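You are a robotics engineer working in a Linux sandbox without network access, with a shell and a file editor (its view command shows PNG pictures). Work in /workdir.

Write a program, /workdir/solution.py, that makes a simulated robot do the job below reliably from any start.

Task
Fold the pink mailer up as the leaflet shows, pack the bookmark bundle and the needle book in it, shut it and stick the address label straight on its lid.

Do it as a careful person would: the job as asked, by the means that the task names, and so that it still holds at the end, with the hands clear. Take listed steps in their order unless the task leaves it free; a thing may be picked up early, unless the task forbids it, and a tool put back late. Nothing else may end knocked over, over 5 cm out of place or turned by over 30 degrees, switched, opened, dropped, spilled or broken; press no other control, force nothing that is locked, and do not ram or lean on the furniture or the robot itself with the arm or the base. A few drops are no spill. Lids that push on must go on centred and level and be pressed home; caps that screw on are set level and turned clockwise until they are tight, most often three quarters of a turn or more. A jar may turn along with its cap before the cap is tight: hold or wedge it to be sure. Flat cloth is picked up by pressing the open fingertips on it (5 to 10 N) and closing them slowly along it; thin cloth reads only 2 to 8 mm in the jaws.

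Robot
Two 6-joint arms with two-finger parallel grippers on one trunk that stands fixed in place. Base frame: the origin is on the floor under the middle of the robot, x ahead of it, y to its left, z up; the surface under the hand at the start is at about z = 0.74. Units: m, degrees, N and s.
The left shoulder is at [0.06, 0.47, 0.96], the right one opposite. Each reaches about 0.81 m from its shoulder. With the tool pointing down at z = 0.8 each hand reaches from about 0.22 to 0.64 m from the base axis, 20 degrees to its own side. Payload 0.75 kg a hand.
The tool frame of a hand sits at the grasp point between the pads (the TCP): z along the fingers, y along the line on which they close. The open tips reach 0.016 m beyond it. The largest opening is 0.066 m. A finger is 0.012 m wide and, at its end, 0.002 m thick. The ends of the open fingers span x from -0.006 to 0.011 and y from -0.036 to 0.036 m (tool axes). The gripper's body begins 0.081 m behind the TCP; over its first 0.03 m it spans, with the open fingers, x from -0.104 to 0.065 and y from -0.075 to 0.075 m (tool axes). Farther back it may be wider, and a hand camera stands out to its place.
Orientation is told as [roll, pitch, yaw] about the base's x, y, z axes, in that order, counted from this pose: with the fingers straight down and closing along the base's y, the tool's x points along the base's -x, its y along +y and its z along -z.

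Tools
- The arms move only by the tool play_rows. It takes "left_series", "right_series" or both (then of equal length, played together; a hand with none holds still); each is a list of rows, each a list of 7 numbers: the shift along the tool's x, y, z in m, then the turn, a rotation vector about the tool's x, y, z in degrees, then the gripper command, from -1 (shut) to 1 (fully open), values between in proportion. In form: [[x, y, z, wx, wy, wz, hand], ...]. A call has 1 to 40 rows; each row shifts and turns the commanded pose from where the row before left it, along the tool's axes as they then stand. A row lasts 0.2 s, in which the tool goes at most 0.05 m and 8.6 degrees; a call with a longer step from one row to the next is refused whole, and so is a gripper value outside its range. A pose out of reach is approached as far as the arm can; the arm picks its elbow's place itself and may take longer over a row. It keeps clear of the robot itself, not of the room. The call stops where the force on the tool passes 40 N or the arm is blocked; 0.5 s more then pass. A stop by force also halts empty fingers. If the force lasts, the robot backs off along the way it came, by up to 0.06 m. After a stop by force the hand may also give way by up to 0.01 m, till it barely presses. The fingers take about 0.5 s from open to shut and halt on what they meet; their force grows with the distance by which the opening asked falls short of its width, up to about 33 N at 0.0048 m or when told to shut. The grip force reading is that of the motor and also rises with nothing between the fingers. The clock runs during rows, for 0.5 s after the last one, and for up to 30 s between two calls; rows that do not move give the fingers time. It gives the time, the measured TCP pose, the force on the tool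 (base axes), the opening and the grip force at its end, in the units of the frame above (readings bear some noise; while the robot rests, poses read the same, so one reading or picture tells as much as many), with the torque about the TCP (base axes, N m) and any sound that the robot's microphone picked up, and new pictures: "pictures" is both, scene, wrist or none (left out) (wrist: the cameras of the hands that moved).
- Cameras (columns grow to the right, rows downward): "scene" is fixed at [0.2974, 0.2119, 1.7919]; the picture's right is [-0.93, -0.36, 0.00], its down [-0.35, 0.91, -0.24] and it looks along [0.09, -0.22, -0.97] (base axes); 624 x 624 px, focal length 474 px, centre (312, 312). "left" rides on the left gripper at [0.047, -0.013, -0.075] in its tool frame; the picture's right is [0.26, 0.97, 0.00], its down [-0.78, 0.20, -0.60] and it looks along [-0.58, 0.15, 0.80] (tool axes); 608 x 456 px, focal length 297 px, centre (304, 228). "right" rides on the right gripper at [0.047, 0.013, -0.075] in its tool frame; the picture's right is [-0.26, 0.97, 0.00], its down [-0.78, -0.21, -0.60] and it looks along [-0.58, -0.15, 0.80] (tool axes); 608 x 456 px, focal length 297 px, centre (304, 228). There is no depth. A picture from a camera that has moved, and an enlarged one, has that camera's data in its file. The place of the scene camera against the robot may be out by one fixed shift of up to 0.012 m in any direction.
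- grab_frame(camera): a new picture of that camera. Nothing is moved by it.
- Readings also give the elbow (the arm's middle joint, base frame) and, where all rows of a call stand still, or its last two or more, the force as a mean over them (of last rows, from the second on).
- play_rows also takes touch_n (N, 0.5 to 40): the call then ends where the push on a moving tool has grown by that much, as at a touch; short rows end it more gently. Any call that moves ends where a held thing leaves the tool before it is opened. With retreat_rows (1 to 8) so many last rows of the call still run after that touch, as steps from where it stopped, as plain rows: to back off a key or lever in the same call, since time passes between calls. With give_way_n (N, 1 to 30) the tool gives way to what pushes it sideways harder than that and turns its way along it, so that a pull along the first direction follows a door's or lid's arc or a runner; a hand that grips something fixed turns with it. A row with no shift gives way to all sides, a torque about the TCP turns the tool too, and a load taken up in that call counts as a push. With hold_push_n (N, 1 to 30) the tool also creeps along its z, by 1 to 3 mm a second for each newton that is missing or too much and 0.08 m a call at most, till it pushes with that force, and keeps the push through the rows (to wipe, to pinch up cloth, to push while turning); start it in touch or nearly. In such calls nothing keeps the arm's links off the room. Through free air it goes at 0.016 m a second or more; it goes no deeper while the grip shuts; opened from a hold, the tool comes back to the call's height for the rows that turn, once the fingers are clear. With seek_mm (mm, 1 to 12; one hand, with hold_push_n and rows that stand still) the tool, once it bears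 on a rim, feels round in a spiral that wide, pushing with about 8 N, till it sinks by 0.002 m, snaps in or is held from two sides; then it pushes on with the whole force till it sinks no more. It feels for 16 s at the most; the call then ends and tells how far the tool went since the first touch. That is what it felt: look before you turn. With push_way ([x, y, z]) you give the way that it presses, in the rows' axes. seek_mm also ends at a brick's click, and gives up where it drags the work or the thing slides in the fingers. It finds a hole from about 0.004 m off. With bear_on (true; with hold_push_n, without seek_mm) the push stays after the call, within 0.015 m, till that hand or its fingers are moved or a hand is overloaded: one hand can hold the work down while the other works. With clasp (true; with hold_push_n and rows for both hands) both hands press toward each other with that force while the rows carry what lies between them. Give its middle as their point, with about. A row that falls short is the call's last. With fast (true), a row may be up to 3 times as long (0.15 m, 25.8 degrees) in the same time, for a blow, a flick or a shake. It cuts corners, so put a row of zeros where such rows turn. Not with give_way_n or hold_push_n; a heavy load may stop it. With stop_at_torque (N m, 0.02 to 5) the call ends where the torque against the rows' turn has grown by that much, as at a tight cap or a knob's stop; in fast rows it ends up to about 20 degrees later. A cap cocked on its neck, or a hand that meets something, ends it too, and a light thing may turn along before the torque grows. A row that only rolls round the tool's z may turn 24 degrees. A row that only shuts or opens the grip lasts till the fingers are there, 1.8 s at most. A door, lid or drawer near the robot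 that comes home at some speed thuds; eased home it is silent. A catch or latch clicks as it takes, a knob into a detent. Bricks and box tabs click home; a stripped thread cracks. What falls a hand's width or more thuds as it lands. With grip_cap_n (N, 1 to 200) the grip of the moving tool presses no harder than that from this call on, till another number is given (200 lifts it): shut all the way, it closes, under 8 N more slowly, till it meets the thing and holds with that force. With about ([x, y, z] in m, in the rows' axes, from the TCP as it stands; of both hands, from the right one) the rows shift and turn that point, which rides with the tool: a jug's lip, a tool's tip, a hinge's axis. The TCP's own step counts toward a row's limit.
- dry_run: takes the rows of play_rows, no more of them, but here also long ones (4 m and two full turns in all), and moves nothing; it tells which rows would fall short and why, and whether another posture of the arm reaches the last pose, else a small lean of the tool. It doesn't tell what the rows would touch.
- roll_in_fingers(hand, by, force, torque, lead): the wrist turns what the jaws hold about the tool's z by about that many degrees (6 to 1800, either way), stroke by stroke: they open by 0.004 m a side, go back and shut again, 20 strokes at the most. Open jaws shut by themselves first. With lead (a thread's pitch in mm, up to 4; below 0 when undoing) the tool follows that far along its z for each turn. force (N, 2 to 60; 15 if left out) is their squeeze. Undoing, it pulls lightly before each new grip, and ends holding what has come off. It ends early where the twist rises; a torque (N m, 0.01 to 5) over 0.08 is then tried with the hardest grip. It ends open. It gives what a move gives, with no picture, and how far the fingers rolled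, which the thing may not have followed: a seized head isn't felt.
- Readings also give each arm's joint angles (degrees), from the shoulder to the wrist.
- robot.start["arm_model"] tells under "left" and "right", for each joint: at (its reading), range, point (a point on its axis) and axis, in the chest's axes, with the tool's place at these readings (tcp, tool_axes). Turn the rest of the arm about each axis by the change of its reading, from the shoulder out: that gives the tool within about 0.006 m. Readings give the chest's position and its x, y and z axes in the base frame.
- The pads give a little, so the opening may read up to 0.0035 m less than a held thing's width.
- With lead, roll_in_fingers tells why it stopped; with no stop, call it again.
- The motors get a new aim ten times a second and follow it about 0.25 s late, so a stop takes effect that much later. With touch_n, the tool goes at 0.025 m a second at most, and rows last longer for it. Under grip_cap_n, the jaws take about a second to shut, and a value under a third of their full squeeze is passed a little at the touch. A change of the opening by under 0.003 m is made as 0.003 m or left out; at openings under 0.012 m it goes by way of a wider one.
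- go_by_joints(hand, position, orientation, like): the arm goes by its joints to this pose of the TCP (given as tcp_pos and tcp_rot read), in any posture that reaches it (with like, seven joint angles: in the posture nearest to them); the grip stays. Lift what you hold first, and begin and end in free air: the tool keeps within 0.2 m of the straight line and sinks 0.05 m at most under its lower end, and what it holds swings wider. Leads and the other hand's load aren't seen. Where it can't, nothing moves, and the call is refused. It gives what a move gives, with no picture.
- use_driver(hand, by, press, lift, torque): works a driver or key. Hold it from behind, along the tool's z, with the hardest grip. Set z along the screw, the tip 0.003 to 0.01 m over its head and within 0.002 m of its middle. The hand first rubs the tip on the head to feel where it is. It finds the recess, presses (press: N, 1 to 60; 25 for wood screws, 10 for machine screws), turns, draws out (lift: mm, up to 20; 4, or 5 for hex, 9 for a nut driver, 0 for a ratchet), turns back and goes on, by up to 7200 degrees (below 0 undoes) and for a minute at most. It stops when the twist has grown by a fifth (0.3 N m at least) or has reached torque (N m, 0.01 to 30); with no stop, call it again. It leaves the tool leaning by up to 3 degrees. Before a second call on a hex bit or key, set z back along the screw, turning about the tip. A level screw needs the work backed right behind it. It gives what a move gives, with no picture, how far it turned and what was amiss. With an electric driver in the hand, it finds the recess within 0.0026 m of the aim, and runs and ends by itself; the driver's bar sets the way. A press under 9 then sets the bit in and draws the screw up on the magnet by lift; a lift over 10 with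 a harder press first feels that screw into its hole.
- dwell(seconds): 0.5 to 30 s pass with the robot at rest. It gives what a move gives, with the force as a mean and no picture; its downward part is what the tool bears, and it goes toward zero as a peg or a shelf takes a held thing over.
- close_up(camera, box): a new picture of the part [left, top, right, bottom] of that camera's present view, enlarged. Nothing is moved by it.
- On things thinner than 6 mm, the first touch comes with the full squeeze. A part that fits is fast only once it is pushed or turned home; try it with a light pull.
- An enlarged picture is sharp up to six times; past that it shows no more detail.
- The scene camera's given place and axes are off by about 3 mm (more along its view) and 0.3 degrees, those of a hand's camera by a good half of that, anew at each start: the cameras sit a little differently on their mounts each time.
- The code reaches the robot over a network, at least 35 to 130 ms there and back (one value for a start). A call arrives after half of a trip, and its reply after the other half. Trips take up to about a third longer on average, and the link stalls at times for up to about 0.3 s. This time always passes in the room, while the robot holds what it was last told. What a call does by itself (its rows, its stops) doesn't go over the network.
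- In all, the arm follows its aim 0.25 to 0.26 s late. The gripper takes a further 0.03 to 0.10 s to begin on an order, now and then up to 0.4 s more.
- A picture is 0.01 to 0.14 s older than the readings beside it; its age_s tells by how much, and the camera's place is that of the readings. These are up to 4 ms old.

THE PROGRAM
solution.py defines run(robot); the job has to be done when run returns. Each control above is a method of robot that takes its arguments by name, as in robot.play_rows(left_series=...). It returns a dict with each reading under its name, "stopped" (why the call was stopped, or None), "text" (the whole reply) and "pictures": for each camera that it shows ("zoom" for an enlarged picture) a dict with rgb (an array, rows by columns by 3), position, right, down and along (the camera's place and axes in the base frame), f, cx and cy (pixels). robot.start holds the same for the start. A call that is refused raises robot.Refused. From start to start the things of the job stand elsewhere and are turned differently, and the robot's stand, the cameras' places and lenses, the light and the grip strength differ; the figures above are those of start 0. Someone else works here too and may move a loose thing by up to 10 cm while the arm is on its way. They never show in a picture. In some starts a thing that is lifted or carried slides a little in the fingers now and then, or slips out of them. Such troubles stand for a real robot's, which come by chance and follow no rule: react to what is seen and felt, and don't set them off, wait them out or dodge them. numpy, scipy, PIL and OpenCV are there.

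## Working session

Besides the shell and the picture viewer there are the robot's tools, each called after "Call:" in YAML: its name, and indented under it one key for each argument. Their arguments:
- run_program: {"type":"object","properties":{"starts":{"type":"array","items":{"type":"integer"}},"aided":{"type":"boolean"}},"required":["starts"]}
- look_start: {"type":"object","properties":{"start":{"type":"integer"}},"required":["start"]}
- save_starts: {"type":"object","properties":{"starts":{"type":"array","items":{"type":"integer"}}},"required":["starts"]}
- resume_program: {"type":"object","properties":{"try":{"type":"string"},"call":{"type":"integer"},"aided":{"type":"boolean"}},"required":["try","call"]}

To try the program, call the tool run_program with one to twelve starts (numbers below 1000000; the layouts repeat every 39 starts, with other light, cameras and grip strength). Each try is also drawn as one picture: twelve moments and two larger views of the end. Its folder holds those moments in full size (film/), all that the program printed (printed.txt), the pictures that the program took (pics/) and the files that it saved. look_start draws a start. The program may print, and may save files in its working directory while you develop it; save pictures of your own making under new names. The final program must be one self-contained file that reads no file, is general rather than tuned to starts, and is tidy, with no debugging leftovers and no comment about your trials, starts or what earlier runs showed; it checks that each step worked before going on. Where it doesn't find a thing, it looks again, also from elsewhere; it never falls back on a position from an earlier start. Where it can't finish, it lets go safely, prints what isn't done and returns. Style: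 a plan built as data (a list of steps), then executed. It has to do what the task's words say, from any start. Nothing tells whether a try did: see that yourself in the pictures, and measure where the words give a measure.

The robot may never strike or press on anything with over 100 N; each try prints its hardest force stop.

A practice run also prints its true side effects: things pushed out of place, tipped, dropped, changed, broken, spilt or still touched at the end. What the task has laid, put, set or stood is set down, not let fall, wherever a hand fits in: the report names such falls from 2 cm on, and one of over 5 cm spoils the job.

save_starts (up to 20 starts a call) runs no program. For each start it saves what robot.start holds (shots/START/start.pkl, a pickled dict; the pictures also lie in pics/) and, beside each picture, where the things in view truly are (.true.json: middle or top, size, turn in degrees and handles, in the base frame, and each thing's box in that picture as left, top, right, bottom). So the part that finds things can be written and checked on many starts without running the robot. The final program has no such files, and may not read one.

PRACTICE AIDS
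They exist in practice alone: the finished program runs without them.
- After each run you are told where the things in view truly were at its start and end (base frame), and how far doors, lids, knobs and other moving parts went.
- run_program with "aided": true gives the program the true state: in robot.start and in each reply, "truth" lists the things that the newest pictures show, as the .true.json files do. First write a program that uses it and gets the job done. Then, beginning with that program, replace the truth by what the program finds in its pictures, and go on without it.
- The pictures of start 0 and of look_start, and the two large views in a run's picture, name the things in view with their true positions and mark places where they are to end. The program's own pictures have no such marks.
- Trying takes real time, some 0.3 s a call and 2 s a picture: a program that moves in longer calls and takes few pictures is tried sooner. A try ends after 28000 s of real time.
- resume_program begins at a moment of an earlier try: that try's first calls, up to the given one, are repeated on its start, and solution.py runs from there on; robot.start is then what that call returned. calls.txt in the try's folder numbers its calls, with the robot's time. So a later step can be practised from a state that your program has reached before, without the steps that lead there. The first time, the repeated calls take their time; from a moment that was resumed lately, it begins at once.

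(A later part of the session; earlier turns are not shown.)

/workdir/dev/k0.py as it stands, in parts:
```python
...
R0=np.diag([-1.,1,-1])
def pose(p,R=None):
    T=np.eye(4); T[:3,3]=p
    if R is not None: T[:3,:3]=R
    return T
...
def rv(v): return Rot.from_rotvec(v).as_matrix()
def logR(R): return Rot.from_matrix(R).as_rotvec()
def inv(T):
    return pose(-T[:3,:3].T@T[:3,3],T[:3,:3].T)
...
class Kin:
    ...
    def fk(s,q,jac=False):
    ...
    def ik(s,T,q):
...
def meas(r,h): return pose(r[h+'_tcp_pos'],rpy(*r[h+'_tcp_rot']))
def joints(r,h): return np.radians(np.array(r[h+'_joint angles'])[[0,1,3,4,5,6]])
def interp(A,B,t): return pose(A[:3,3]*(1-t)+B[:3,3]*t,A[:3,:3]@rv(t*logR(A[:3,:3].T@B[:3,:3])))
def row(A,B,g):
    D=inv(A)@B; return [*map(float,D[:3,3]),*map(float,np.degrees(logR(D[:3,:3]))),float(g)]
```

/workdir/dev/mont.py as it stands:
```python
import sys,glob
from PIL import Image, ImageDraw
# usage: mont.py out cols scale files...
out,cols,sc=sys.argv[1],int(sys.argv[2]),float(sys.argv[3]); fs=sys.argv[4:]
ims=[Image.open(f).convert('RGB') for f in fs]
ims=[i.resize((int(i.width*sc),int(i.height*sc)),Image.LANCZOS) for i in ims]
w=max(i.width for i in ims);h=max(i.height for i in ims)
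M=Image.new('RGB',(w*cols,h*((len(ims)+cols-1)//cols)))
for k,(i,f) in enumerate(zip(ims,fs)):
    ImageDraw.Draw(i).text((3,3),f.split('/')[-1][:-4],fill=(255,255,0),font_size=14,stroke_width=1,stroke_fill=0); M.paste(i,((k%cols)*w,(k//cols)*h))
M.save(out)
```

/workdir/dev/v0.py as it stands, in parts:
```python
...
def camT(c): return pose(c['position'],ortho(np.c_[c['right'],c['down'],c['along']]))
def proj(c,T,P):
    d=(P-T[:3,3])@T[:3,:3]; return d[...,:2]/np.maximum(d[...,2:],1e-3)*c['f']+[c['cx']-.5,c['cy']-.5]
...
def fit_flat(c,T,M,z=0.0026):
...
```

Call:
run_program:
  starts: [14,16,31]

```text
start 14: the program ran to its end; ended at 238 s after 138 calls; force stops 0; side effects: none; picture: runs/007_start14/film.png
truly, at the start (base frame, m): pink mailer middle [0.363, -0.047, 0.741], turned -75.0 degrees; bookmark bundle middle [0.365, 0.319, 0.753], turned 113.0 degrees; pink mailer inside top [0.366, -0.046, 0.743], turned -75.0 degrees; needle book middle [0.463, 0.357, 0.753], turned 107.0 degrees; address label middle [0.379, -0.325, 0.815], turned -86.0 degrees; pink mailer left inner wall middle [0.315, 0.132, 0.741], turned to -0.0 degrees (shut 90.0, open 0.0); pink mailer left wall top middle [0.324, 0.101, 0.741], turned to -0.0 degrees (shut 90.0, open 0.0); pink mailer left outer wall middle [0.332, 0.07, 0.741], turned to -0.0 degrees (shut 90.0, open 0.0); pink mailer left back ear middle [0.412, 0.08, 0.741], turned to 0.0 degrees (shut 90.0, open 0.0); pink mailer left front ear middle [0.258, 0.039, 0.741], turned to -0.0 degrees (shut 90.0, open 0.0); pink mailer front wall middle [0.284, -0.067, 0.741], turned to 0.0 degrees (shut 90.0, open 0.0); pink mailer left lid wing middle [0.492, 0.092, 0.741], turned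 to 0.0 degrees (shut 90.0, open 0.0); pink mailer right front ear middle [0.314, -0.174, 0.741], turned to -0.0 degrees (shut 90.0, open 0.0); pink mailer back wall middle [0.441, -0.026, 0.741], turned to -0.0 degrees (shut 90.0, open 0.0); white order tray middle [0.416, 0.339, 0.746], turned 111.0 degrees; pink mailer right outer wall middle [0.393, -0.163, 0.741], turned to -0.0 degrees (shut 90.0, open 0.0)
truly, at the end (base frame, m): pink mailer middle [0.363, -0.047, 0.741], turned -75.0 degrees; bookmark bundle middle [0.365, 0.319, 0.753], turned 113.0 degrees; pink mailer inside top [0.366, -0.046, 0.743], turned -75.0 degrees; needle book middle [0.463, 0.357, 0.753], turned 107.0 degrees; address label middle [0.379, -0.325, 0.815], turned -86.0 degrees; pink mailer right outer wall middle [0.393, -0.163, 0.741], turned to -0.0 degrees (shut 90.0, open 0.0); pink mailer right wall top middle [0.402, -0.195, 0.741], turned to -0.0 degrees (shut 90.0, open 0.0); pink mailer left back ear middle [0.412, 0.08, 0.741], turned to 0.0 degrees (shut 90.0, open 0.0); pink mailer right back ear middle [0.467, -0.133, 0.741], turned to 0.0 degrees (shut 90.0, open 0.0); pink mailer right front ear middle [0.314, -0.174, 0.741], turned to -0.0 degrees (shut 90.0, open 0.0); pink mailer left lid wing middle [0.492, 0.092, 0.741], turned to 0.0 degrees (shut 90.0, open 0.0); pink mailer right inner wall middle [0.41, -0.226, 0.741], turned to -0.0 degrees (shut 90.0, open 0.0); pink mailer left inner wall middle [0.315, 0.132, 0.741], turned to -0.0 degrees (shut 90.0, open 0.0); pink mailer left wall top middle [0.324, 0.101, 0.741], turned to -0.0 degrees (shut 90.0, open 0.0); pink mailer back wall middle [0.441, -0.026, 0.741], turned to -0.0 degrees (shut 90.0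, open 0.0); pink mailer front wall middle [0.284, -0.067, 0.741], turned to 0.0 degrees (shut 90.0, open 0.0)
truly, parts that move: pink mailer left inner wall turns from 90 (shut) to 0 (open) degrees: -0 at the start, -0 to -0 on the way, -0 at the end; pink mailer left wall top turns from 90 (shut) to 0 (open) degrees: -0 at the start, -0 to -0 on the way, -0 at the end; pink mailer left outer wall turns from 90 (shut) to 0 (open) degrees: -0 at the start, -0 to -0 on the way, -0 at the end; pink mailer left back ear turns from 90 (shut) to 0 (open) degrees: 0 at the start, 0 to 0 on the way, 0 at the end; pink mailer left front ear turns from 90 (shut) to 0 (open) degrees: -0 at the start, -0 to -0 on the way, -0 at the end; pink mailer front wall turns from 90 (shut) to 0 (open) degrees: 0 at the start, 0 to 0 on the way, 0 at the end; pink mailer left lid wing turns from 90 (shut) to 0 (open) degrees: 0 at the start, 0 to 0 on the way, 0 at the end; pink mailer right front ear turns from 90 (shut) to 0 (open) degrees: -0 at the start, -0 to -0 on the way, -0 at the end
{'left': array([ 44.4986,  15.0224, 115.0886,  30.9937,  35.8998,  21.322 ]), 'right': array([ 44.5108,  15.0013, 115.1231,  30.9943,  35.8805,  21.3152])}
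{'left': array([ 42.4993,   8.0799, 123.4537,   0.0425,  48.4989,  42.4347]), 'right': array([ 42.5096,   8.0608, 123.4775,   0.0309,  48.4899,  42.4429])}
{'left': array([ 41.3715,  18.54  , 126.8837, -23.9858, -16.4081,  17.4996]), 'right': array([ 41.3702,  18.5343, 126.9134, -23.943 , -16.4329,  17.44  ])}

start 16: the program ran to its end; ended at 241 s after 138 calls; force stops 0; side effects: none; picture: runs/007_start16/film.png
truly, at the start (base frame, m): pink mailer middle [0.374, -0.001, 0.741], turned -63.0 degrees; bookmark bundle middle [0.452, 0.29, 0.753], turned 86.0 degrees; pink mailer inside top [0.378, 0.001, 0.743], turned -63.0 degrees; needle book middle [0.557, 0.279, 0.753], turned 80.0 degrees; address label middle [0.418, -0.375, 0.815], turned -106.0 degrees; pink mailer left back ear middle [0.396, 0.133, 0.741], turned to 0.0 degrees (shut 90.0, open 0.0); pink mailer right front ear middle [0.353, -0.135, 0.741], turned to -0.0 degrees (shut 90.0, open 0.0); pink mailer left inner wall middle [0.291, 0.165, 0.741], turned to -0.0 degrees (shut 90.0, open 0.0); pink mailer left wall top middle [0.305, 0.136, 0.741], turned to -0.0 degrees (shut 90.0, open 0.0); pink mailer right wall top middle [0.443, -0.138, 0.741], turned to -0.0 degrees (shut 90.0, open 0.0); pink mailer right inner wall middle [0.458, -0.166, 0.741], turned to -0.0 degrees (shut 90.0, open 0.0); pink mailer right outer wall middle [0.428, -0.109, 0.741], turned to -0.0 degrees (shut 90.0, open 0.0); pink mailer left outer wall middle [0.32, 0.107, 0.741], turned to -0.0 degrees (shut 90.0, open 0.0); pink mailer left lid wing middle [0.472, 0.162, 0.741], turned to 0.0 degrees (shut 90.0, open 0.0); white order tray middle [0.507, 0.284, 0.746], turned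 84.0 degrees; pink mailer right back ear middle [0.495, -0.063, 0.741], turned to 0.0 degrees (shut 90.0, open 0.0)
truly, at the end (base frame, m): pink mailer middle [0.374, -0.001, 0.741], turned -63.0 degrees; bookmark bundle middle [0.452, 0.29, 0.753], turned 86.0 degrees; pink mailer inside top [0.378, 0.001, 0.743], turned -63.0 degrees; needle book middle [0.557, 0.279, 0.753], turned 80.0 degrees; address label middle [0.418, -0.375, 0.815], turned -106.0 degrees; pink mailer right front ear middle [0.353, -0.135, 0.741], turned to -0.0 degrees (shut 90.0, open 0.0); pink mailer right outer wall middle [0.428, -0.109, 0.741], turned to -0.0 degrees (shut 90.0, open 0.0); pink mailer left back ear middle [0.396, 0.133, 0.741], turned to 0.0 degrees (shut 90.0, open 0.0); pink mailer right wall top middle [0.443, -0.138, 0.741], turned to -0.0 degrees (shut 90.0, open 0.0); pink mailer left lid wing middle [0.472, 0.162, 0.741], turned to 0.0 degrees (shut 90.0, open 0.0); pink mailer right inner wall middle [0.458, -0.166, 0.741], turned to -0.0 degrees (shut 90.0, open 0.0); pink mailer left outer wall middle [0.32, 0.107, 0.741], turned to -0.0 degrees (shut 90.0, open 0.0); pink mailer back wall middle [0.447, 0.036, 0.741], turned to -0.0 degrees (shut 90.0, open 0.0); pink mailer left wall top middle [0.305, 0.136, 0.741], turned to -0.0 degrees (shut 90.0, open 0.0); pink mailer front wall middle [0.302, -0.037, 0.741], turned to 0.0 degrees (shut 90.0, open 0.0); pink mailer right back ear middle [0.495, -0.063, 0.741], turned to 0.0 degrees (shut 90.0, open 0.0)
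truly, parts that move: pink mailer left back ear turns from 90 (shut) to 0 (open) degrees: 0 at the start, 0 to 0 on the way, 0 at the end; pink mailer right front ear turns from 90 (shut) to 0 (open) degrees: -0 at the start, -0 to -0 on the way, -0 at the end; pink mailer left inner wall turns from 90 (shut) to 0 (open) degrees: -0 at the start, -0 to -0 on the way, -0 at the end; pink mailer left wall top turns from 90 (shut) to 0 (open) degrees: -0 at the start, -0 to -0 on the way, -0 at the end; pink mailer right wall top turns from 90 (shut) to 0 (open) degrees: -0 at the start, -0 to -0 on the way, -0 at the end; pink mailer right inner wall turns from 90 (shut) to 0 (open) degrees: -0 at the start, -0 to -0 on the way, -0 at the end; pink mailer right outer wall turns from 90 (shut) to 0 (open) degrees: -0 at the start, -0 to -0 on the way, -0 at the end; pink mailer left outer wall turns from 90 (shut) to 0 (open) degrees: -0 at the start, -0 to -0 on the way, -0 at the end
{'left': array([ 44.5014,  15.0131, 115.1139,  31.0082,  35.8855,  21.3024]), 'right': array([ 44.5064,  15.0234, 115.0891,  30.9939,  35.9029,  21.3152])}
{'left': array([ 42.5   ,   8.072 , 123.4732,   0.043 ,  48.4876,  42.4296]), 'right': array([ 42.5021,   8.0784, 123.4599,   0.0416,  48.5004,  42.4258])}
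{'left': array([ 41.3621,  18.5466, 126.9038, -23.9923, -16.4332,  17.495 ]), 'right': array([ 41.3708,  18.5463, 126.8898, -23.9774, -16.4135,  17.4755])}

start 31: the program ran to its end; ended at 238 s after 138 calls; force stops 0; side effects: none; picture: runs/007_start31/film.png
truly, at the start (base frame, m): pink mailer middle [0.379, 0.01, 0.741], turned -90.0 degrees; bookmark bundle middle [0.584, 0.526, 0.753], turned -32.0 degrees; pink mailer inside top [0.383, 0.01, 0.743], turned -90.0 degrees; needle book middle [0.526, 0.439, 0.753], turned -38.0 degrees; address label middle [0.383, -0.269, 0.815], turned -84.0 degrees; pink mailer left inner wall middle [0.378, 0.195, 0.741], turned to -0.0 degrees (shut 90.0, open 0.0); pink mailer left wall top middle [0.378, 0.163, 0.741], turned to -0.0 degrees (shut 90.0, open 0.0); pink mailer left outer wall middle [0.378, 0.13, 0.741], turned to -0.0 degrees (shut 90.0, open 0.0); pink mailer left back ear middle [0.458, 0.12, 0.741], turned to 0.0 degrees (shut 90.0, open 0.0); pink mailer right front ear middle [0.301, -0.101, 0.741], turned to -0.0 degrees (shut 90.0, open 0.0); pink mailer left lid wing middle [0.539, 0.112, 0.741], turned to 0.0 degrees (shut 90.0, open 0.0); pink mailer left front ear middle [0.299, 0.119, 0.741], turned to -0.0 degrees (shut 90.0, open 0.0); pink mailer front wall middle [0.298, 0.009, 0.741], turned to 0.0 degrees (shut 90.0, open 0.0); pink mailer right outer wall middle [0.38, -0.111, 0.741], turned to -0.0 degrees (shut 90.0, open 0.0); pink mailer right wall top middle [0.38, -0.144, 0.741], turned to -0.0 degrees (shut 90.0, open 0.0); pink mailer right inner wall middle [0.381, -0.176, 0.741], turned to -0.0 degrees (shut 90.0, open 0.0)
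truly, at the end (base frame, m): pink mailer middle [0.379, 0.01, 0.741], turned -90.0 degrees; bookmark bundle middle [0.584, 0.526, 0.753], turned -32.0 degrees; pink mailer inside top [0.383, 0.01, 0.743], turned -90.0 degrees; needle book middle [0.526, 0.439, 0.753], turned -38.0 degrees; address label middle [0.383, -0.269, 0.815], turned -84.0 degrees; pink mailer right wall top middle [0.38, -0.144, 0.741], turned to -0.0 degrees (shut 90.0, open 0.0); pink mailer right outer wall middle [0.38, -0.111, 0.741], turned to -0.0 degrees (shut 90.0, open 0.0); pink mailer right inner wall middle [0.381, -0.176, 0.741], turned to -0.0 degrees (shut 90.0, open 0.0); pink mailer left back ear middle [0.458, 0.12, 0.741], turned to 0.0 degrees (shut 90.0, open 0.0); pink mailer left wall top middle [0.378, 0.163, 0.741], turned to -0.0 degrees (shut 90.0, open 0.0); pink mailer left outer wall middle [0.378, 0.13, 0.741], turned to -0.0 degrees (shut 90.0, open 0.0); pink mailer left inner wall middle [0.378, 0.195, 0.741], turned to -0.0 degrees (shut 90.0, open 0.0); pink mailer right back ear middle [0.46, -0.1, 0.741], turned to 0.0 degrees (shut 90.0, open 0.0); pink mailer right front ear middle [0.301, -0.101, 0.741], turned to -0.0 degrees (shut 90.0, open 0.0); label feeder middle [0.431, -0.264, 0.777], turned -84.0 degrees; pink mailer left lid wing middle [0.539, 0.112, 0.741], turned to 0.0 degrees (shut 90.0, open 0.0)
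truly, parts that move: pink mailer left inner wall turns from 90 (shut) to 0 (open) degrees: -0 at the start, -0 to -0 on the way, -0 at the end; pink mailer left wall top turns from 90 (shut) to 0 (open) degrees: -0 at the start, -0 to -0 on the way, -0 at the end; pink mailer left outer wall turns from 90 (shut) to 0 (open) degrees: -0 at the start, -0 to -0 on the way, -0 at the end; pink mailer left back ear turns from 90 (shut) to 0 (open) degrees: 0 at the start, 0 to 0 on the way, 0 at the end; pink mailer right front ear turns from 90 (shut) to 0 (open) degrees: -0 at the start, -0 to -0 on the way, -0 at the end; pink mailer left lid wing turns from 90 (shut) to 0 (open) degrees: 0 at the start, 0 to 0 on the way, 0 at the end; pink mailer left front ear turns from 90 (shut) to 0 (open) degrees: -0 at the start, -0 to -0 on the way, -0 at the end; pink mailer front wall turns from 90 (shut) to 0 (open) degrees: 0 at the start, 0 to 0 on the way, 0 at the end
{'left': array([ 44.5056,  15.0127, 115.1186,  31.0071,  35.8897,  21.3044]), 'right': array([ 44.4911,  15.0113, 115.0959,  31.0046,  35.9029,  21.2975])}
{'left': array([ 42.5091,   8.0712, 123.4794,   0.0389,  48.4909,  42.4414]), 'right': array([ 42.499 ,   8.074 , 123.4565,   0.0444,  48.4963,  42.4258])}
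{'left': array([ 41.3748,  18.5373, 126.9132, -23.953 , -16.4216,  17.461 ]), 'right': array([ 41.3696,  18.5219, 126.9147, -23.9566, -16.4249,  17.4627])}
```

```bash
cd /workdir; cat > tmp/fr.py <<'E'
import sys; exec(open('dev/k0.py').read())
from scipy.optimize import least_squares
import cv2
img=np.full((6*170,6*300,3),255,'u1'); col=0
for run in ['runs/007_start14','runs/007_start16','runs/007_start31']:
  am,st,L=pickle.load(open(run+'/log.pkl','rb'))
  for h in ['left','right']:
    K=Kin(am[h],0)
    QM=np.degrees([K.ik(meas(l['r'],h),joints(l['r'],h))[0] for l in L]); QC=np.degrees([l['path'][h][-1] for l in L])
    out=''
    for j in range(6):
        # play model with per-posture sag
        def sim(x):
            e=[]
            for k in range(1,len(L)):
                if k%46==0: continue
                c=QC[k,j]+x[k//46]; f=x[3]; p=QM[k-1,j]; t=np.clip(p,c-f,c+f)
                hold=(np.abs(np.diff(L[k]['path'][h][:,0]))<1e-9).sum()
                e.append(t+(p-t)*x[4]*np.exp(-hold*.2/x[5])-QM[k,j])
            return np.array(e)
        d=(QM-QC)[:,j]
        s=least_squares(sim,[d[:46].mean(),d[46:92].mean(),d[92:].mean(),.3,.05,.3],bounds=([-9]*3+[0,-1,.05],[9]*3+[3,1,3]))
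        print(run[-2:],h[0],j,np.round(s.x,2),'rms %.3f'%s.fun.std(),end=' | ' if j%2==0 else '\n')
        for k in range(1,len(L)):
            if k%46: cv2.circle(img,(int(col*300+150+(QC[k,j]+s.x[k//46]-QM[k-1,j])*35),int(j*170+85-(QC[k,j]+s.x[k//46]-QM[k,j])*60)),2,[(255,0,0),(0,160,0),(0,0,255)][k//46],-1)
    col+=1
cv2.imwrite('tmp/a.png',img)
E
python3 tmp/fr.py
```

```text
14 l 0 [ 0.05  0.03 -0.    0.12  0.01  3.  ] rms 0.099 | 14 l 1 [0.29 0.21 0.28 0.55 0.1  0.74] rms 0.111
14 l 2 [-0.27 -0.36 -0.64  0.32  0.04  0.05] rms 0.147 | 14 l 3 [-0.1   0.18 -1.51  0.1   0.09  0.05] rms 0.483
14 l 4 [0.26 0.14 0.47 0.14 0.05 0.41] rms 0.198 | 14 l 5 [ 0.24 -0.18  1.56  0.12  0.07  2.88] rms 0.462
14 r 0 [-0.06 -0.03  0.12  0.14 -0.03  1.68] rms 0.094 | 14 r 1 [0.1  0.11 0.22 0.61 0.05 0.63] rms 0.089
14 r 2 [ 0.16  0.12 -0.01  0.31  0.01  0.45] rms 0.117 | 14 r 3 [ 0.58  0.59  0.25  0.16 -0.02  0.07] rms 0.362
14 r 4 [-0.   -0.47 -0.3   0.1   0.05  3.  ] rms 0.188 | 14 r 5 [-0.39 -0.29  0.15  0.19 -0.17  0.14] rms 0.368
16 l 0 [ 0.02  0.01 -0.11  0.14 -0.01  0.28] rms 0.090 | 16 l 1 [0.27 0.22 0.29 0.61 0.07 1.19] rms 0.072
16 l 2 [-0.15 -0.36 -0.59  0.42  0.02  0.05] rms 0.104 | 16 l 3 [-0.23 -0.11 -1.1   0.17  0.03  0.53] rms 0.486
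16 l 4 [0.05 0.03 0.35 0.11 0.04 3.  ] rms 0.154 | 16 l 5 [ 0.24 -0.06  0.9   0.14  0.03  1.32] rms 0.474
16 r 0 [-0.11 -0.06 -0.15  0.13  0.01  0.05] rms 0.083 | 16 r 1 [0.18 0.17 0.27 0.63 0.07 0.7 ] rms 0.076
16 r 2 [ 0.04  0.02 -0.09  0.33  0.07  0.29] rms 0.111 | 16 r 3 [-0.12 -0.07  0.21  0.15 -0.05  0.7 ] rms 0.436
16 r 4 [-0.05 -0.42 -0.17  0.15  0.08  0.29] rms 0.184 | 16 r 5 [-0.03 -0.02 -0.4   0.1   0.02  0.79] rms 0.410
31 l 0 [ 0.05 -0.01 -0.13  0.16  0.    0.32] rms 0.100 | 31 l 1 [0.36 0.3  0.44 0.57 0.08 1.35] rms 0.090
31 l 2 [-0.24 -0.45 -0.63  0.43  0.01  3.  ] rms 0.110 | 31 l 3 [-0.67 -0.32 -0.66  0.13  0.04  0.49] rms 0.414
31 l 4 [0.01 0.08 0.36 0.13 0.04 2.79] rms 0.175 | 31 l 5 [0.55 0.13 0.4  0.07 0.06 0.38] rms 0.438
31 r 0 [-0.05 -0.06  0.03  0.13  0.02  3.  ] rms 0.086 | 31 r 1 [0.1  0.05 0.16 0.63 0.06 1.47] rms 0.089
31 r 2 [0.18 0.19 0.14 0.32 0.04 0.49] rms 0.115 | 31 r 3 [ 0.44  0.53  0.24  0.17 -0.03  0.05] rms 0.383
31 r 4 [-0.01 -0.42 -0.28  0.15  0.02  3.  ] rms 0.168 | 31 r 5 [-0.23 -0.28  0.12  0.06  0.12  0.78] rms 0.369
```

View /workdir/tmp/a.png

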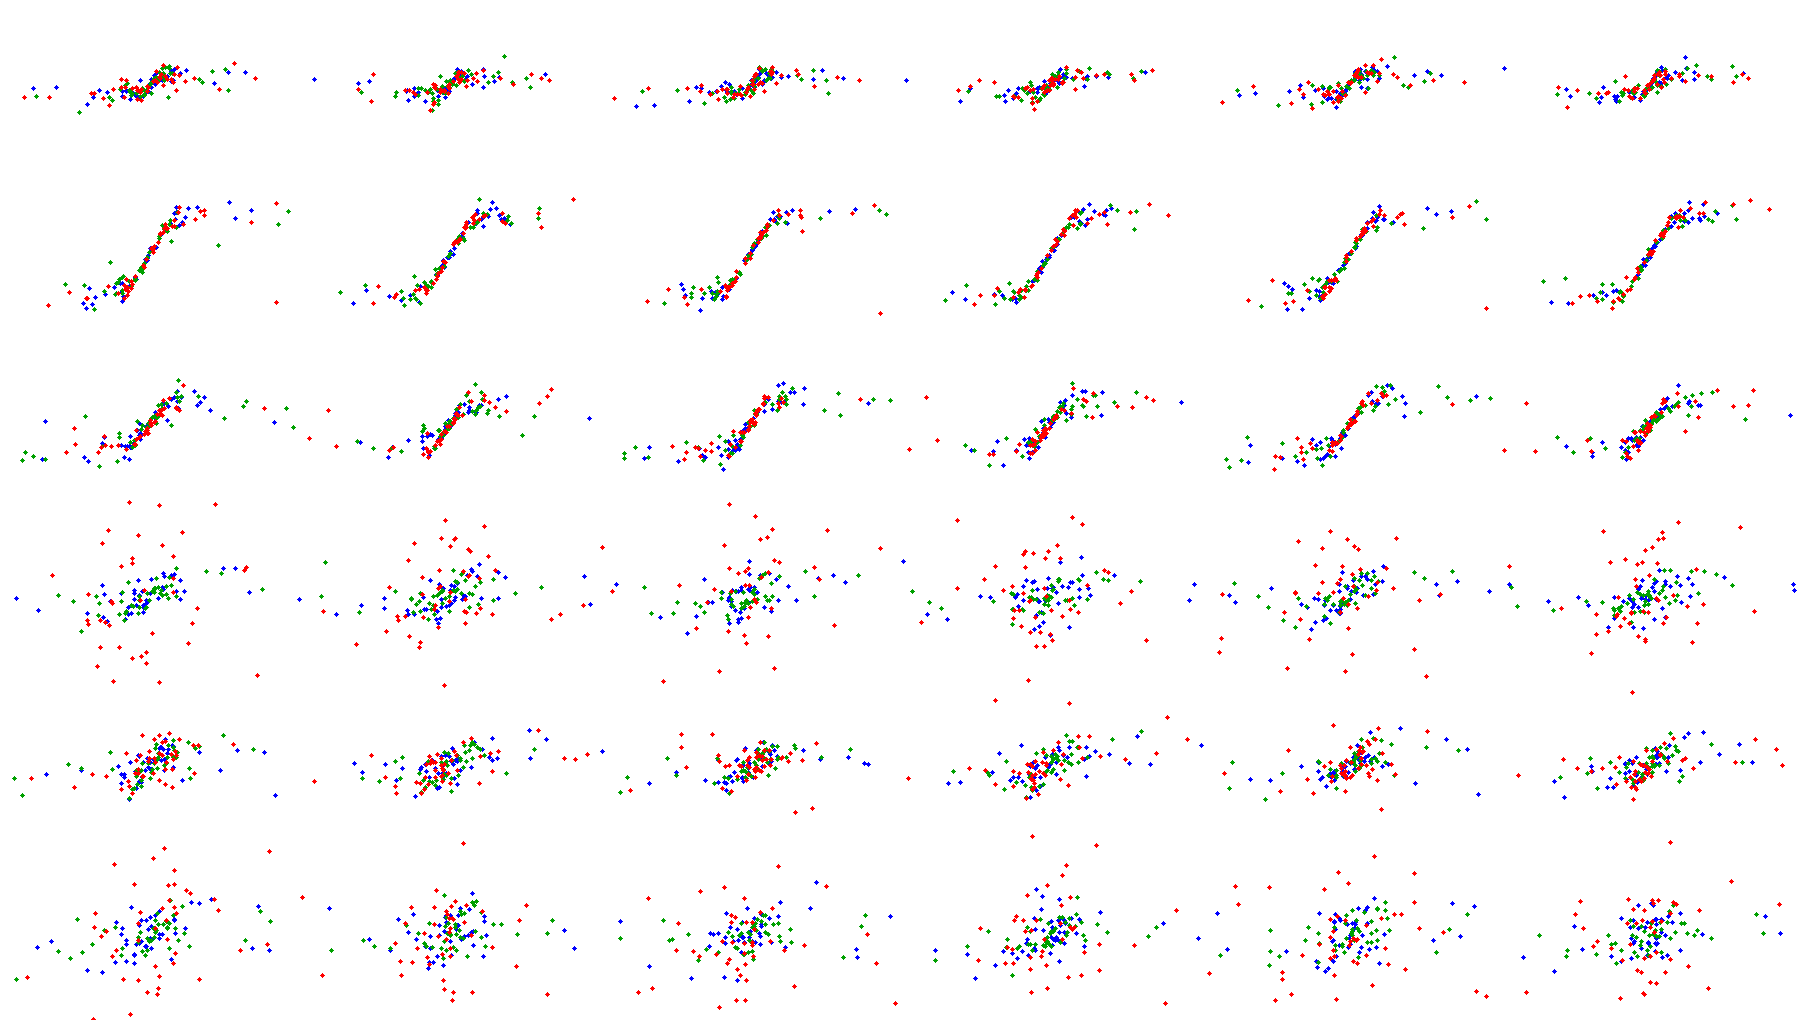

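```bash
cd /workdir
cat > dev/m0.py <<'E'
from scipy.optimize import least_squares
PLAY=np.radians([.13,.60,.35,.12,.12,.10])
TIP=np.array([0.0025,0,0.016])
HANDS=('left','right')
class Arm:
    def __init__(s,h,st):
        s.h=h; s.kin=Kin(st['arm_model'][h],0); s.off=np.zeros(6); s.mount=np.eye(4)
        s.cmd=meas(st,h); s.q=s.kin.ik(s.cmd,joints(st,h))[0]; s.qc=s.q.copy(); s.qd=s.q.copy(); s.grip=1.0 if st[h+'_opening']>.06 else -1.
    def true(s,q=None): return s.kin.fk((s.q if q is None else q)+s.off)@pose(TIP)
    def want(s): return s.true(s.qd)
    def solve(s,T,q):
        r,e=s.kin.ik(T@pose(-TIP),q+s.off); return r-s.off,e
class Rig:
    def __init__(s,robot):
        s.robot=robot; s.arm={h:Arm(h,robot.start) for h in HANDS}; s.last=robot.start; s.n=0; s.log=[]
    def call(s,name,**k):
        r=getattr(s.robot,name)(**k); s.n+=1
        if 'time_s' in r:
            s.last=r
            for h,a in s.arm.items(): a.q=a.kin.ik(meas(r,h),joints(r,h))[0]
        if 'truth' in r: s.truth=r['truth']
        return r
    def play(s,paths,free=True,hold=0,**opt):
        """paths: hand -> list of (q,grip), one per row"""
        n=max(len(p) for p in paths.values())+hold
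        paths={h:p+[p[-1]]*(n-len(p)) for h,p in paths.items()}
        for k in range(0,n,40):
            ser={};pred={}
            for h,p in paths.items():
                a=s.arm[h]; rows=[]; q=a.q.copy()
                for qd,g in p[k:k+40]:
                    d=qd-q; mv=np.abs(d)>np.radians(.03)
                    a.qc=np.where(mv,qd+PLAY*np.sign(d),a.qc); q=np.where(mv,qd,q)
                    T=a.kin.fk(a.qc); rows.append(row(a.cmd,T,g)); a.cmd=T; a.grip=g; a.qd=qd
                ser[h+'_series']=rows; pred[h]=q
            r=s.call('play_rows',**ser,**opt)
            if r['stopped']: print('STOP',s.n,r['stopped'])
            if 'short' in r['text']: print(s.n,[l for l in r['text'].split('\n') if 'short' in l])
            for h in paths:
                a=s.arm[h]
                if (free is True or (free and h in free)) and k+40>=n:
                    a.qc=a.qc+0.7*(a.q-pred[h]); a.cmd=a.kin.fk(a.qc)
        return r
    def plan(s,h,way,speed=.06,turn=25):
        """way: list of poses or (pose,grip) or grip"""
        a=s.arm[h]; q=a.qd; A=a.true(q); g=a.grip; out=[]
        for w in way:
            if isinstance(w,(int,float)): g=w; out+=[(q,g)]*3; continue
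            n=int(np.ceil(max(np.linalg.norm(w[:3,3]-A[:3,3])/(speed*.2),np.degrees(np.linalg.norm(logR(A[:3,:3].T@w[:3,:3])))/(turn*.2),1)))
            for i in range(1,n+1):
                q,e=a.solve(interp(A,w,i/n),q); out.append((q,g))
            if e>1e-3: print('UNREACH',h,round(e*1000),np.degrees(q).round())
            A=w
        return out
    def move(s,left=None,right=None,speed=.06,turn=25,**k):
        return s.play({h:s.plan(h,w,speed,turn) for h,w in(('left',left),('right',right)) if w is not None},**k)
    def settle(s,*hs,n=1):
        for _ in range(n): r=s.play({h:[(s.arm[h].qd,s.arm[h].grip)]*2 for h in hs})
        return r
    def err(s,h): a=s.arm[h]; return (a.true()[:3,3]-a.want()[:3,3])*1000
def unit(v): v=np.array(v,float); return v/np.linalg.norm(v)
def aim(p,z,y):
    z=unit(z); y=unit(np.array(y,float)-z*np.dot(y,z)); return pose(np.array(p,float)/1000,np.c_[np.cross(y,z),y,z])
def mailer_truth(tr):
    G={'back wall':(0,51.45),'front wall':(0,-51.45),'left outer wall':(-90.8,0),'right outer wall':(90.8,0)}
    t={x['name']:x for x in tr}; m=t['pink mailer']
    return pose([*m['centre'][:2],.74],rv([0,0,np.radians(m['yaw'])]))
def calibrate(rig,M):
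    views=[]
    for (X,Y,Z,tilt,yaw,pit) in [(130,20,120,10,0,0),(110,-30,110,35,10,25),(120,60,130,25,70,10),(140,0,100,20,-35,20)]:
        way={}
        for h,sg in zip(HANDS,(1,-1)):
            p=(M@[-sg*X/1000,Y/1000,Z/1000,1])[:3]
            way[h]=[pose(p,Rot.from_euler('zyx',[-sg*yaw,pit,-sg*tilt],degrees=True).as_matrix()@R0)]
        r=rig.move(**way,speed=.15,turn=35,hold=3,pictures='wrist')
        for h in HANDS:
            c=r['pictures'][h]; T,w,n,rms,cov,_=fit_flat(c,camT(c),M)
            if w>.4: views.append((h,rig.arm[h].q.copy(),inv(meas(r,h))@camT(c),T,cov))
            else: print('bad view',h,w,n)
    def err(x,v):
        h,q,C,T,cov=v; y=x[:12] if h=='left' else x[12:24]
        D=inv(rig.arm[h].kin.fk(q+y[:6])@C@pose(y[6:9],rv(y[9:])))@M@pose([x[24],x[25],0],rv([0,0,x[26]]))@inv(M)@T
        return np.r_[D[:3,3],logR(D[:3,:3])]
    W=[np.linalg.cholesky(np.linalg.inv(v[4]+np.diag([5e-4]*3+[1.5e-3]*3)**2)).T for v in views]
    sig=np.r_[np.tile(np.r_[np.radians([.4,.4,.5,1,1,4]),[.0015]*3,[.003]*3],2),.0005,.0005,.006]
    s=least_squares(lambda x:np.r_[np.concatenate([w@err(x,v) for w,v in zip(W,views)]),x/sig],np.zeros(27),x_scale=sig); x=s.x
    for h,y in zip(HANDS,(x[:12],x[12:24])):
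        rig.arm[h].off=y[:6]; rig.arm[h].mount=pose(y[6:9],rv(y[9:])); print(h,np.degrees(y[:6]).round(2),(y[6:9]*1000).round(1))
    print('cal cost',s.cost,x[24:])
    return M@pose([x[24],x[25],0],rv([0,0,x[26]]))
def save(rig,name='state.pkl',**k):
    pickle.dump(dict(arm={h:{n:v for n,v in a.__dict__.items() if n!='kin'} for h,a in rig.arm.items()},n=rig.n,**k),open(name,'wb'))
def snap(rig,M,name,c=(0,20,30),w=150):
    cam=rig.robot.start['pictures']['scene'] if not hasattr(rig,'scene') else rig.scene
    p=(M@np.r_[np.array(c)/1000,1])[:3]; u=proj(cam,camT(cam),p); k=w/1000*cam['f']/((p-cam['position'])@cam['along'])
    r=rig.call('close_up',camera='scene',box=[int(np.clip(v,0,624)) for v in (u[0]-k,u[1]-k,u[0]+k,u[1]+k)])
    z=r['pictures']['zoom']; cv2.imwrite(f's{rig.n:03d}_{name}.png',z['rgb'][...,::-1]); return z
def angles(rig):
    ab=lambda n:''.join(w[0] for w in n.split()[2:]).upper()
    t={x['name']:x for x in rig.truth}; m=t.get('pink mailer',{})
    return ' '.join(f"{ab(n)}={x['now']:.0f}" for n,x in sorted(t.items()) if 'now' in x)+f" | {m.get('centre')} {m.get('yaw')} t{m.get('tilt')}"
E
cat > dev/e3.py <<'E'
def run(robot):
    rig=Rig(robot); M=calibrate(rig,mailer_truth(robot.start['truth']))
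    cam=robot.start['pictures']['scene']; out=[]
    rig.move(left=[pose([.35,.33,.95],R0)],right=[pose([.35,-.2,.95],R0)],speed=.15)
    p=np.array([.36,-.15,.88]); d=unit(p-cam['position']); z=unit(np.cross(d,np.cross([0,0,-1],d)))
    for g in (1,-1):
      for k,y in enumerate((d,np.cross(d,z))):
        y=np.sign(y[0])*y if k else y
        rig.move(right=[aim(p*1000,z,y),g],speed=.15,turn=35); rig.settle('right'); print(rig.err('right'))
        T=rig.arm['right'].true()
        out.append((T,snap(rig,T,'big',(0,0,-90),140),snap(rig,T,'tip',(0,0,-20),45),rig.call('grab_frame',camera='right')['pictures']['right']))
    pickle.dump(out,open('grip.pkl','wb'))
E
cat > mk.sh <<'E'
cat dev/k0.py dev/v0.py dev/m0.py "$@" > solution.py
E
sh mk.sh dev/e3.py
```

```text
(no output)
```

Call:
run_program:
  starts: [26]
  aided: true

```text
start 26: the program ran to its end; ended at 37 s after 25 calls; force stops 0; side effects: none; picture: runs/008_start26/film.png
truly, at the start (base frame, m): pink mailer middle [0.316, -0.056, 0.741], turned -108.0 degrees; bookmark bundle middle [0.484, 0.453, 0.753], turned 20.0 degrees; pink mailer inside top [0.32, -0.058, 0.743], turned -108.0 degrees; needle book middle [0.518, 0.353, 0.753], turned 14.0 degrees; address label middle [0.366, -0.324, 0.815], turned -91.0 degrees; pink mailer left inner wall middle [0.373, 0.12, 0.741], turned to -0.0 degrees (shut 90.0, open 0.0); pink mailer left wall top middle [0.363, 0.09, 0.741], turned to -0.0 degrees (shut 90.0, open 0.0); pink mailer back wall middle [0.394, -0.081, 0.741], turned to -0.0 degrees (shut 90.0, open 0.0); pink mailer right back ear middle [0.358, -0.185, 0.741], turned to 0.0 degrees (shut 90.0, open 0.0); pink mailer right outer wall middle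 [0.28, -0.171, 0.741], turned to -0.0 degrees (shut 90.0, open 0.0); pink mailer left outer wall middle [0.353, 0.058, 0.741], turned to -0.0 degrees (shut 90.0, open 0.0); pink mailer front wall middle [0.24, -0.032, 0.741], turned to 0.0 degrees (shut 90.0, open 0.0); pink mailer right wall top middle [0.269, -0.202, 0.741], turned to -0.0 degrees (shut 90.0, open 0.0); pink mailer left front ear middle [0.274, 0.073, 0.741], turned to -0.0 degrees (shut 90.0, open 0.0); pink mailer lid middle [0.469, -0.105, 0.741], turned to -0.0 degrees (shut 90.0, open 0.0); pink mailer right front ear middle [0.207, -0.137, 0.741], turned to -0.0 degrees (shut 90.0, open 0.0)
truly, at the end (base frame, m): pink mailer middle [0.316, -0.056, 0.741], turned -108.0 degrees; bookmark bundle middle [0.484, 0.453, 0.753], turned 20.0 degrees; pink mailer inside top [0.32, -0.058, 0.743], turned -108.0 degrees; needle book middle [0.518, 0.353, 0.753], turned 14.0 degrees; address label middle [0.366, -0.324, 0.815], turned -91.0 degrees; pink mailer right back ear middle [0.358, -0.185, 0.741], turned to 0.0 degrees (shut 90.0, open 0.0); pink mailer back wall middle [0.394, -0.081, 0.741], turned to -0.0 degrees (shut 90.0, open 0.0); pink mailer right outer wall middle [0.28, -0.171, 0.741], turned to -0.0 degrees (shut 90.0, open 0.0); pink mailer right lid wing middle [0.438, -0.202, 0.741], turned to 0.0 degrees (shut 90.0, open 0.0); pink mailer right wall top middle [0.269, -0.202, 0.741], turned to -0.0 degrees (shut 90.0, open 0.0); pink mailer lid middle [0.469, -0.105, 0.741], turned to -0.0 degrees (shut 90.0, open 0.0); pink mailer right inner wall middle [0.26, -0.233, 0.741], turned to -0.0 degrees (shut 90.0, open 0.0); pink mailer right front ear middle [0.207, -0.137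, 0.741], turned to -0.0 degrees (shut 90.0, open 0.0); pink mailer front wall middle [0.24, -0.032, 0.741], turned to 0.0 degrees (shut 90.0, open 0.0); label feeder middle [0.414, -0.325, 0.777], turned -91.0 degrees; pink mailer left back ear middle [0.426, 0.024, 0.741], turned to 0.0 degrees (shut 90.0, open 0.0)
truly, parts that move: pink mailer left inner wall turns from 90 (shut) to 0 (open) degrees: -0 at the start, -0 to -0 on the way, -0 at the end; pink mailer left wall top turns from 90 (shut) to 0 (open) degrees: -0 at the start, -0 to -0 on the way, -0 at the end; pink mailer back wall turns from 90 (shut) to 0 (open) degrees: -0 at the start, -0 to -0 on the way, -0 at the end; pink mailer right back ear turns from 90 (shut) to 0 (open) degrees: 0 at the start, 0 to 0 on the way, 0 at the end; pink mailer right outer wall turns from 90 (shut) to 0 (open) degrees: -0 at the start, -0 to -0 on the way, -0 at the end; pink mailer left outer wall turns from 90 (shut) to 0 (open) degrees: -0 at the start, -0 to -0 on the way, -0 at the end; pink mailer front wall turns from 90 (shut) to 0 (open) degrees: 0 at the start, 0 to 0 on the way, 0 at the end; pink mailer right wall top turns from 90 (shut) to 0 (open) degrees: -0 at the start, -0 to -0 on the way, -0 at the end
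left [-1.11 -0.25  0.3   3.51  0.07 -0.96] [ 0.  -0.6  1.1]
right [ 0.65  0.18 -0.29 -0.97 -0.02  4.38] [ 0.1  0.1 -0.5]
cal cost 28.271623826541514 [0.0005 0.0001 0.004 ]
[ 0.2221 -0.6454 -1.2393]
[-0.3265 -0.8147 -1.1477]
[-1.0802 -0.0888 -0.7031]
[0.2117 0.6634 1.813 ]
```

```bash
cd /workdir; cat > tmp/g.py <<'E'
exec(open('dev/k0.py').read()); exec(open('dev/v0.py').read())
O=pickle.load(open('runs/008_start26/grip.pkl','rb'))
ims=[];ims2=[]
for k,(T,big,tip,w) in enumerate(O):
    ax=0 if k%2==0 else 1
    for cam,rng,sc,lst,st in((big,(-125,125,-210,20),2,ims,20),(tip,(-50,50,-70,20),5,ims2,10)):
        a=np.arange(rng[0],rng[1],1/sc); z=np.arange(rng[2],rng[3],1/sc); A,Z=np.meshgrid(a,z)
        P=np.zeros(A.shape+(3,)); P[...,ax]=A; P[...,2]=Z; P=P/1000@T[:3,:3].T+T[:3,3]
        u=proj(cam,camT(cam),P).astype('f4'); im=cv2.remap(cam['rgb'],u[...,0],u[...,1],cv2.INTER_CUBIC)
        im=(255*(im/255)**.6).astype('u1')
        for v in range(-200,200,st):
            x=int((v-rng[0])*sc); y=int((v-rng[2])*sc)
            cv2.line(im,(x,0),(x,999),(0,0,255) if v==0 else (90,160,255),1); cv2.line(im,(0,y),(999,y),(0,0,255) if v==0 else (90,160,255),1)
            cv2.putText(im,str(v),(x,10),0,.33,(255,0,0)); cv2.putText(im,str(v),(0,y),0,.33,(255,0,0))
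        lst.append(im)
cv2.imwrite('tmp/a.png',np.vstack([np.hstack(ims[:2]+ims[3:]),np.hstack(ims2[:2]+ims2[3:])])[...,::-1])
E
python3 tmp/g.py
```

```text
(no output)
```

View /workdir/tmp/a.png

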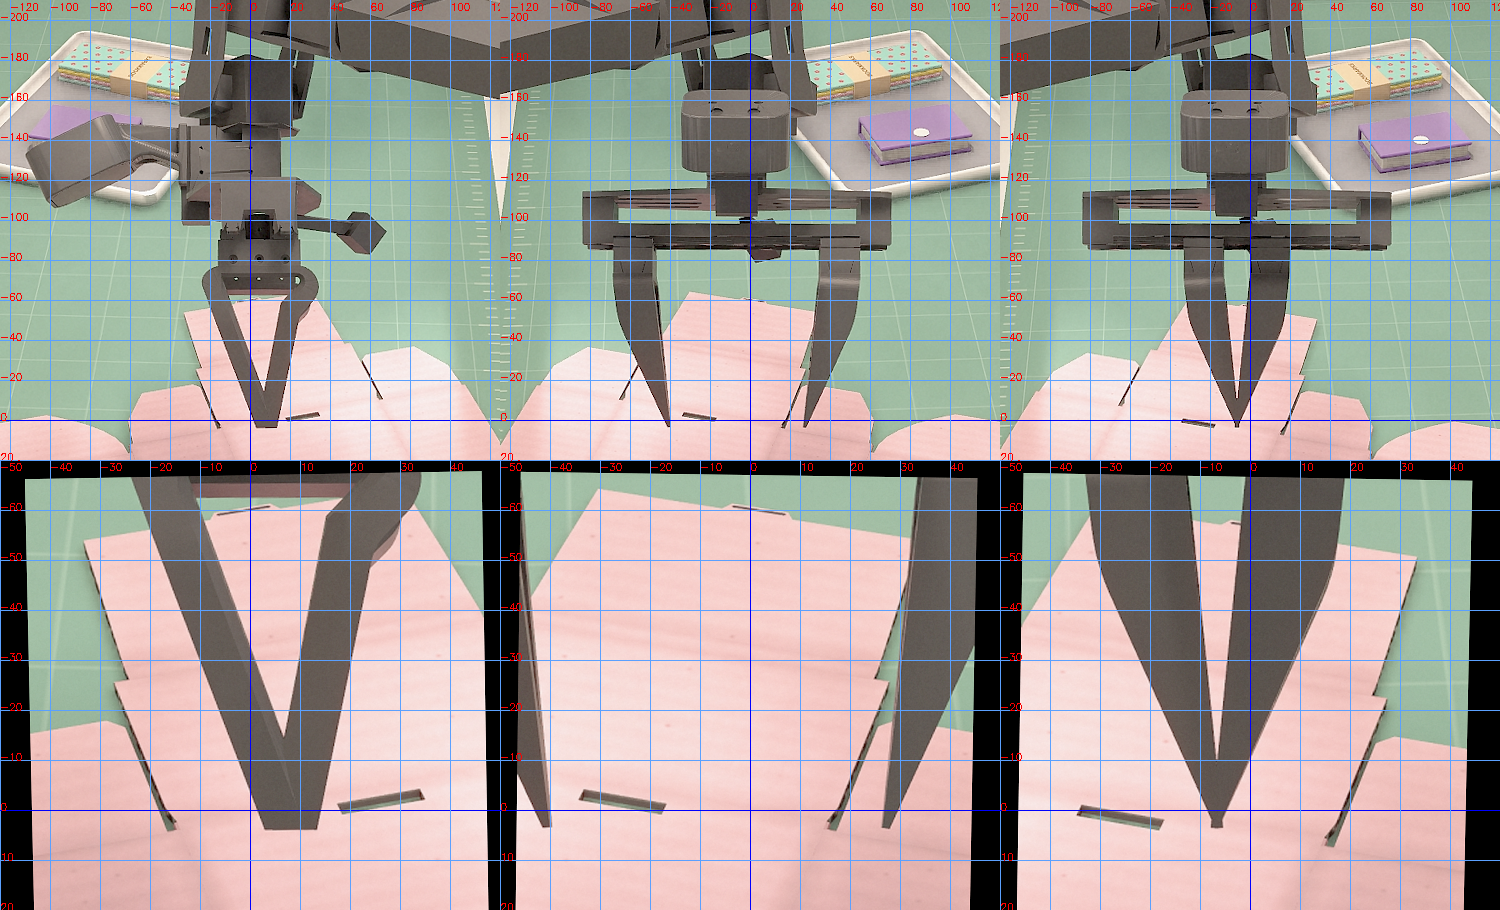

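```bash
cd /workdir
cat > dev/e4.py <<'E'
def sd(a): return np.sin(np.radians(a))
def cd(a): return np.cos(np.radians(a))
def run(robot):
    rig=Rig(robot); M=calibrate(rig,mailer_truth(robot.start['truth']))
    def show(tag):
        snap(rig,M,tag,(0,-40,30),110); rig.call('grab_frame',camera='scene')
        print(rig.n,tag,angles(rig),rig.err('left').round(1),rig.err('right').round(1),rig.last['left_contact_force'],rig.last['right_contact_force'])
    L=lambda z:M@aim((-45,25,z),(.7,-.2,-1),(-1,0,0))
    def R(Y,Z,t=30,X=45):
        return M@aim((X,Y,Z),(0,sd(t),-cd(t)),(0,1,0))@pose([0,.033,0])
    rig.move(left=[-1,L(60)],right=[R(-120,90),R(-120,30)],speed=.12,turn=35)
    rig.move(left=[L(8)],right=[R(-118,6)],speed=.04); rig.settle('left','right'); show('above')
    rig.move(left=[L(-5)],right=[R(-118,-1)],speed=.02,free=False); show('down')
    rig.move(right=[R(-108,-1)],speed=.02,free=False); show('push')
    arc=lambda a,r,t=30:R(-51.5-r*cd(a),r*sd(a),t)
    rig.move(right=[arc(5,56.5),arc(10,56),arc(15,55)],speed=.02,free=False); show('lift15')
    rig.move(right=[arc(20,50),arc(30,48,20)],speed=.03); show('lift30')
    for top in (60,90,110,130,150):
        a0=30 if top==60 else 20
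        rig.move(right=[arc(a,48,20) for a in range(a0,top+1,10)] if top<=90 else [arc(a,48,20) for a in range(a0,91,10)]+[arc(a,48,20) for a in range(100,top+1,10)],speed=.05); show(f'to{top}')
        rig.move(right=[arc(a,48,20) for a in range(top,19,-10)],speed=.06); show(f'back{top}')
    rig.call('dwell',seconds=20); show('wait')
E
sh mk.sh dev/e4.py
```

```text
(no output)
```

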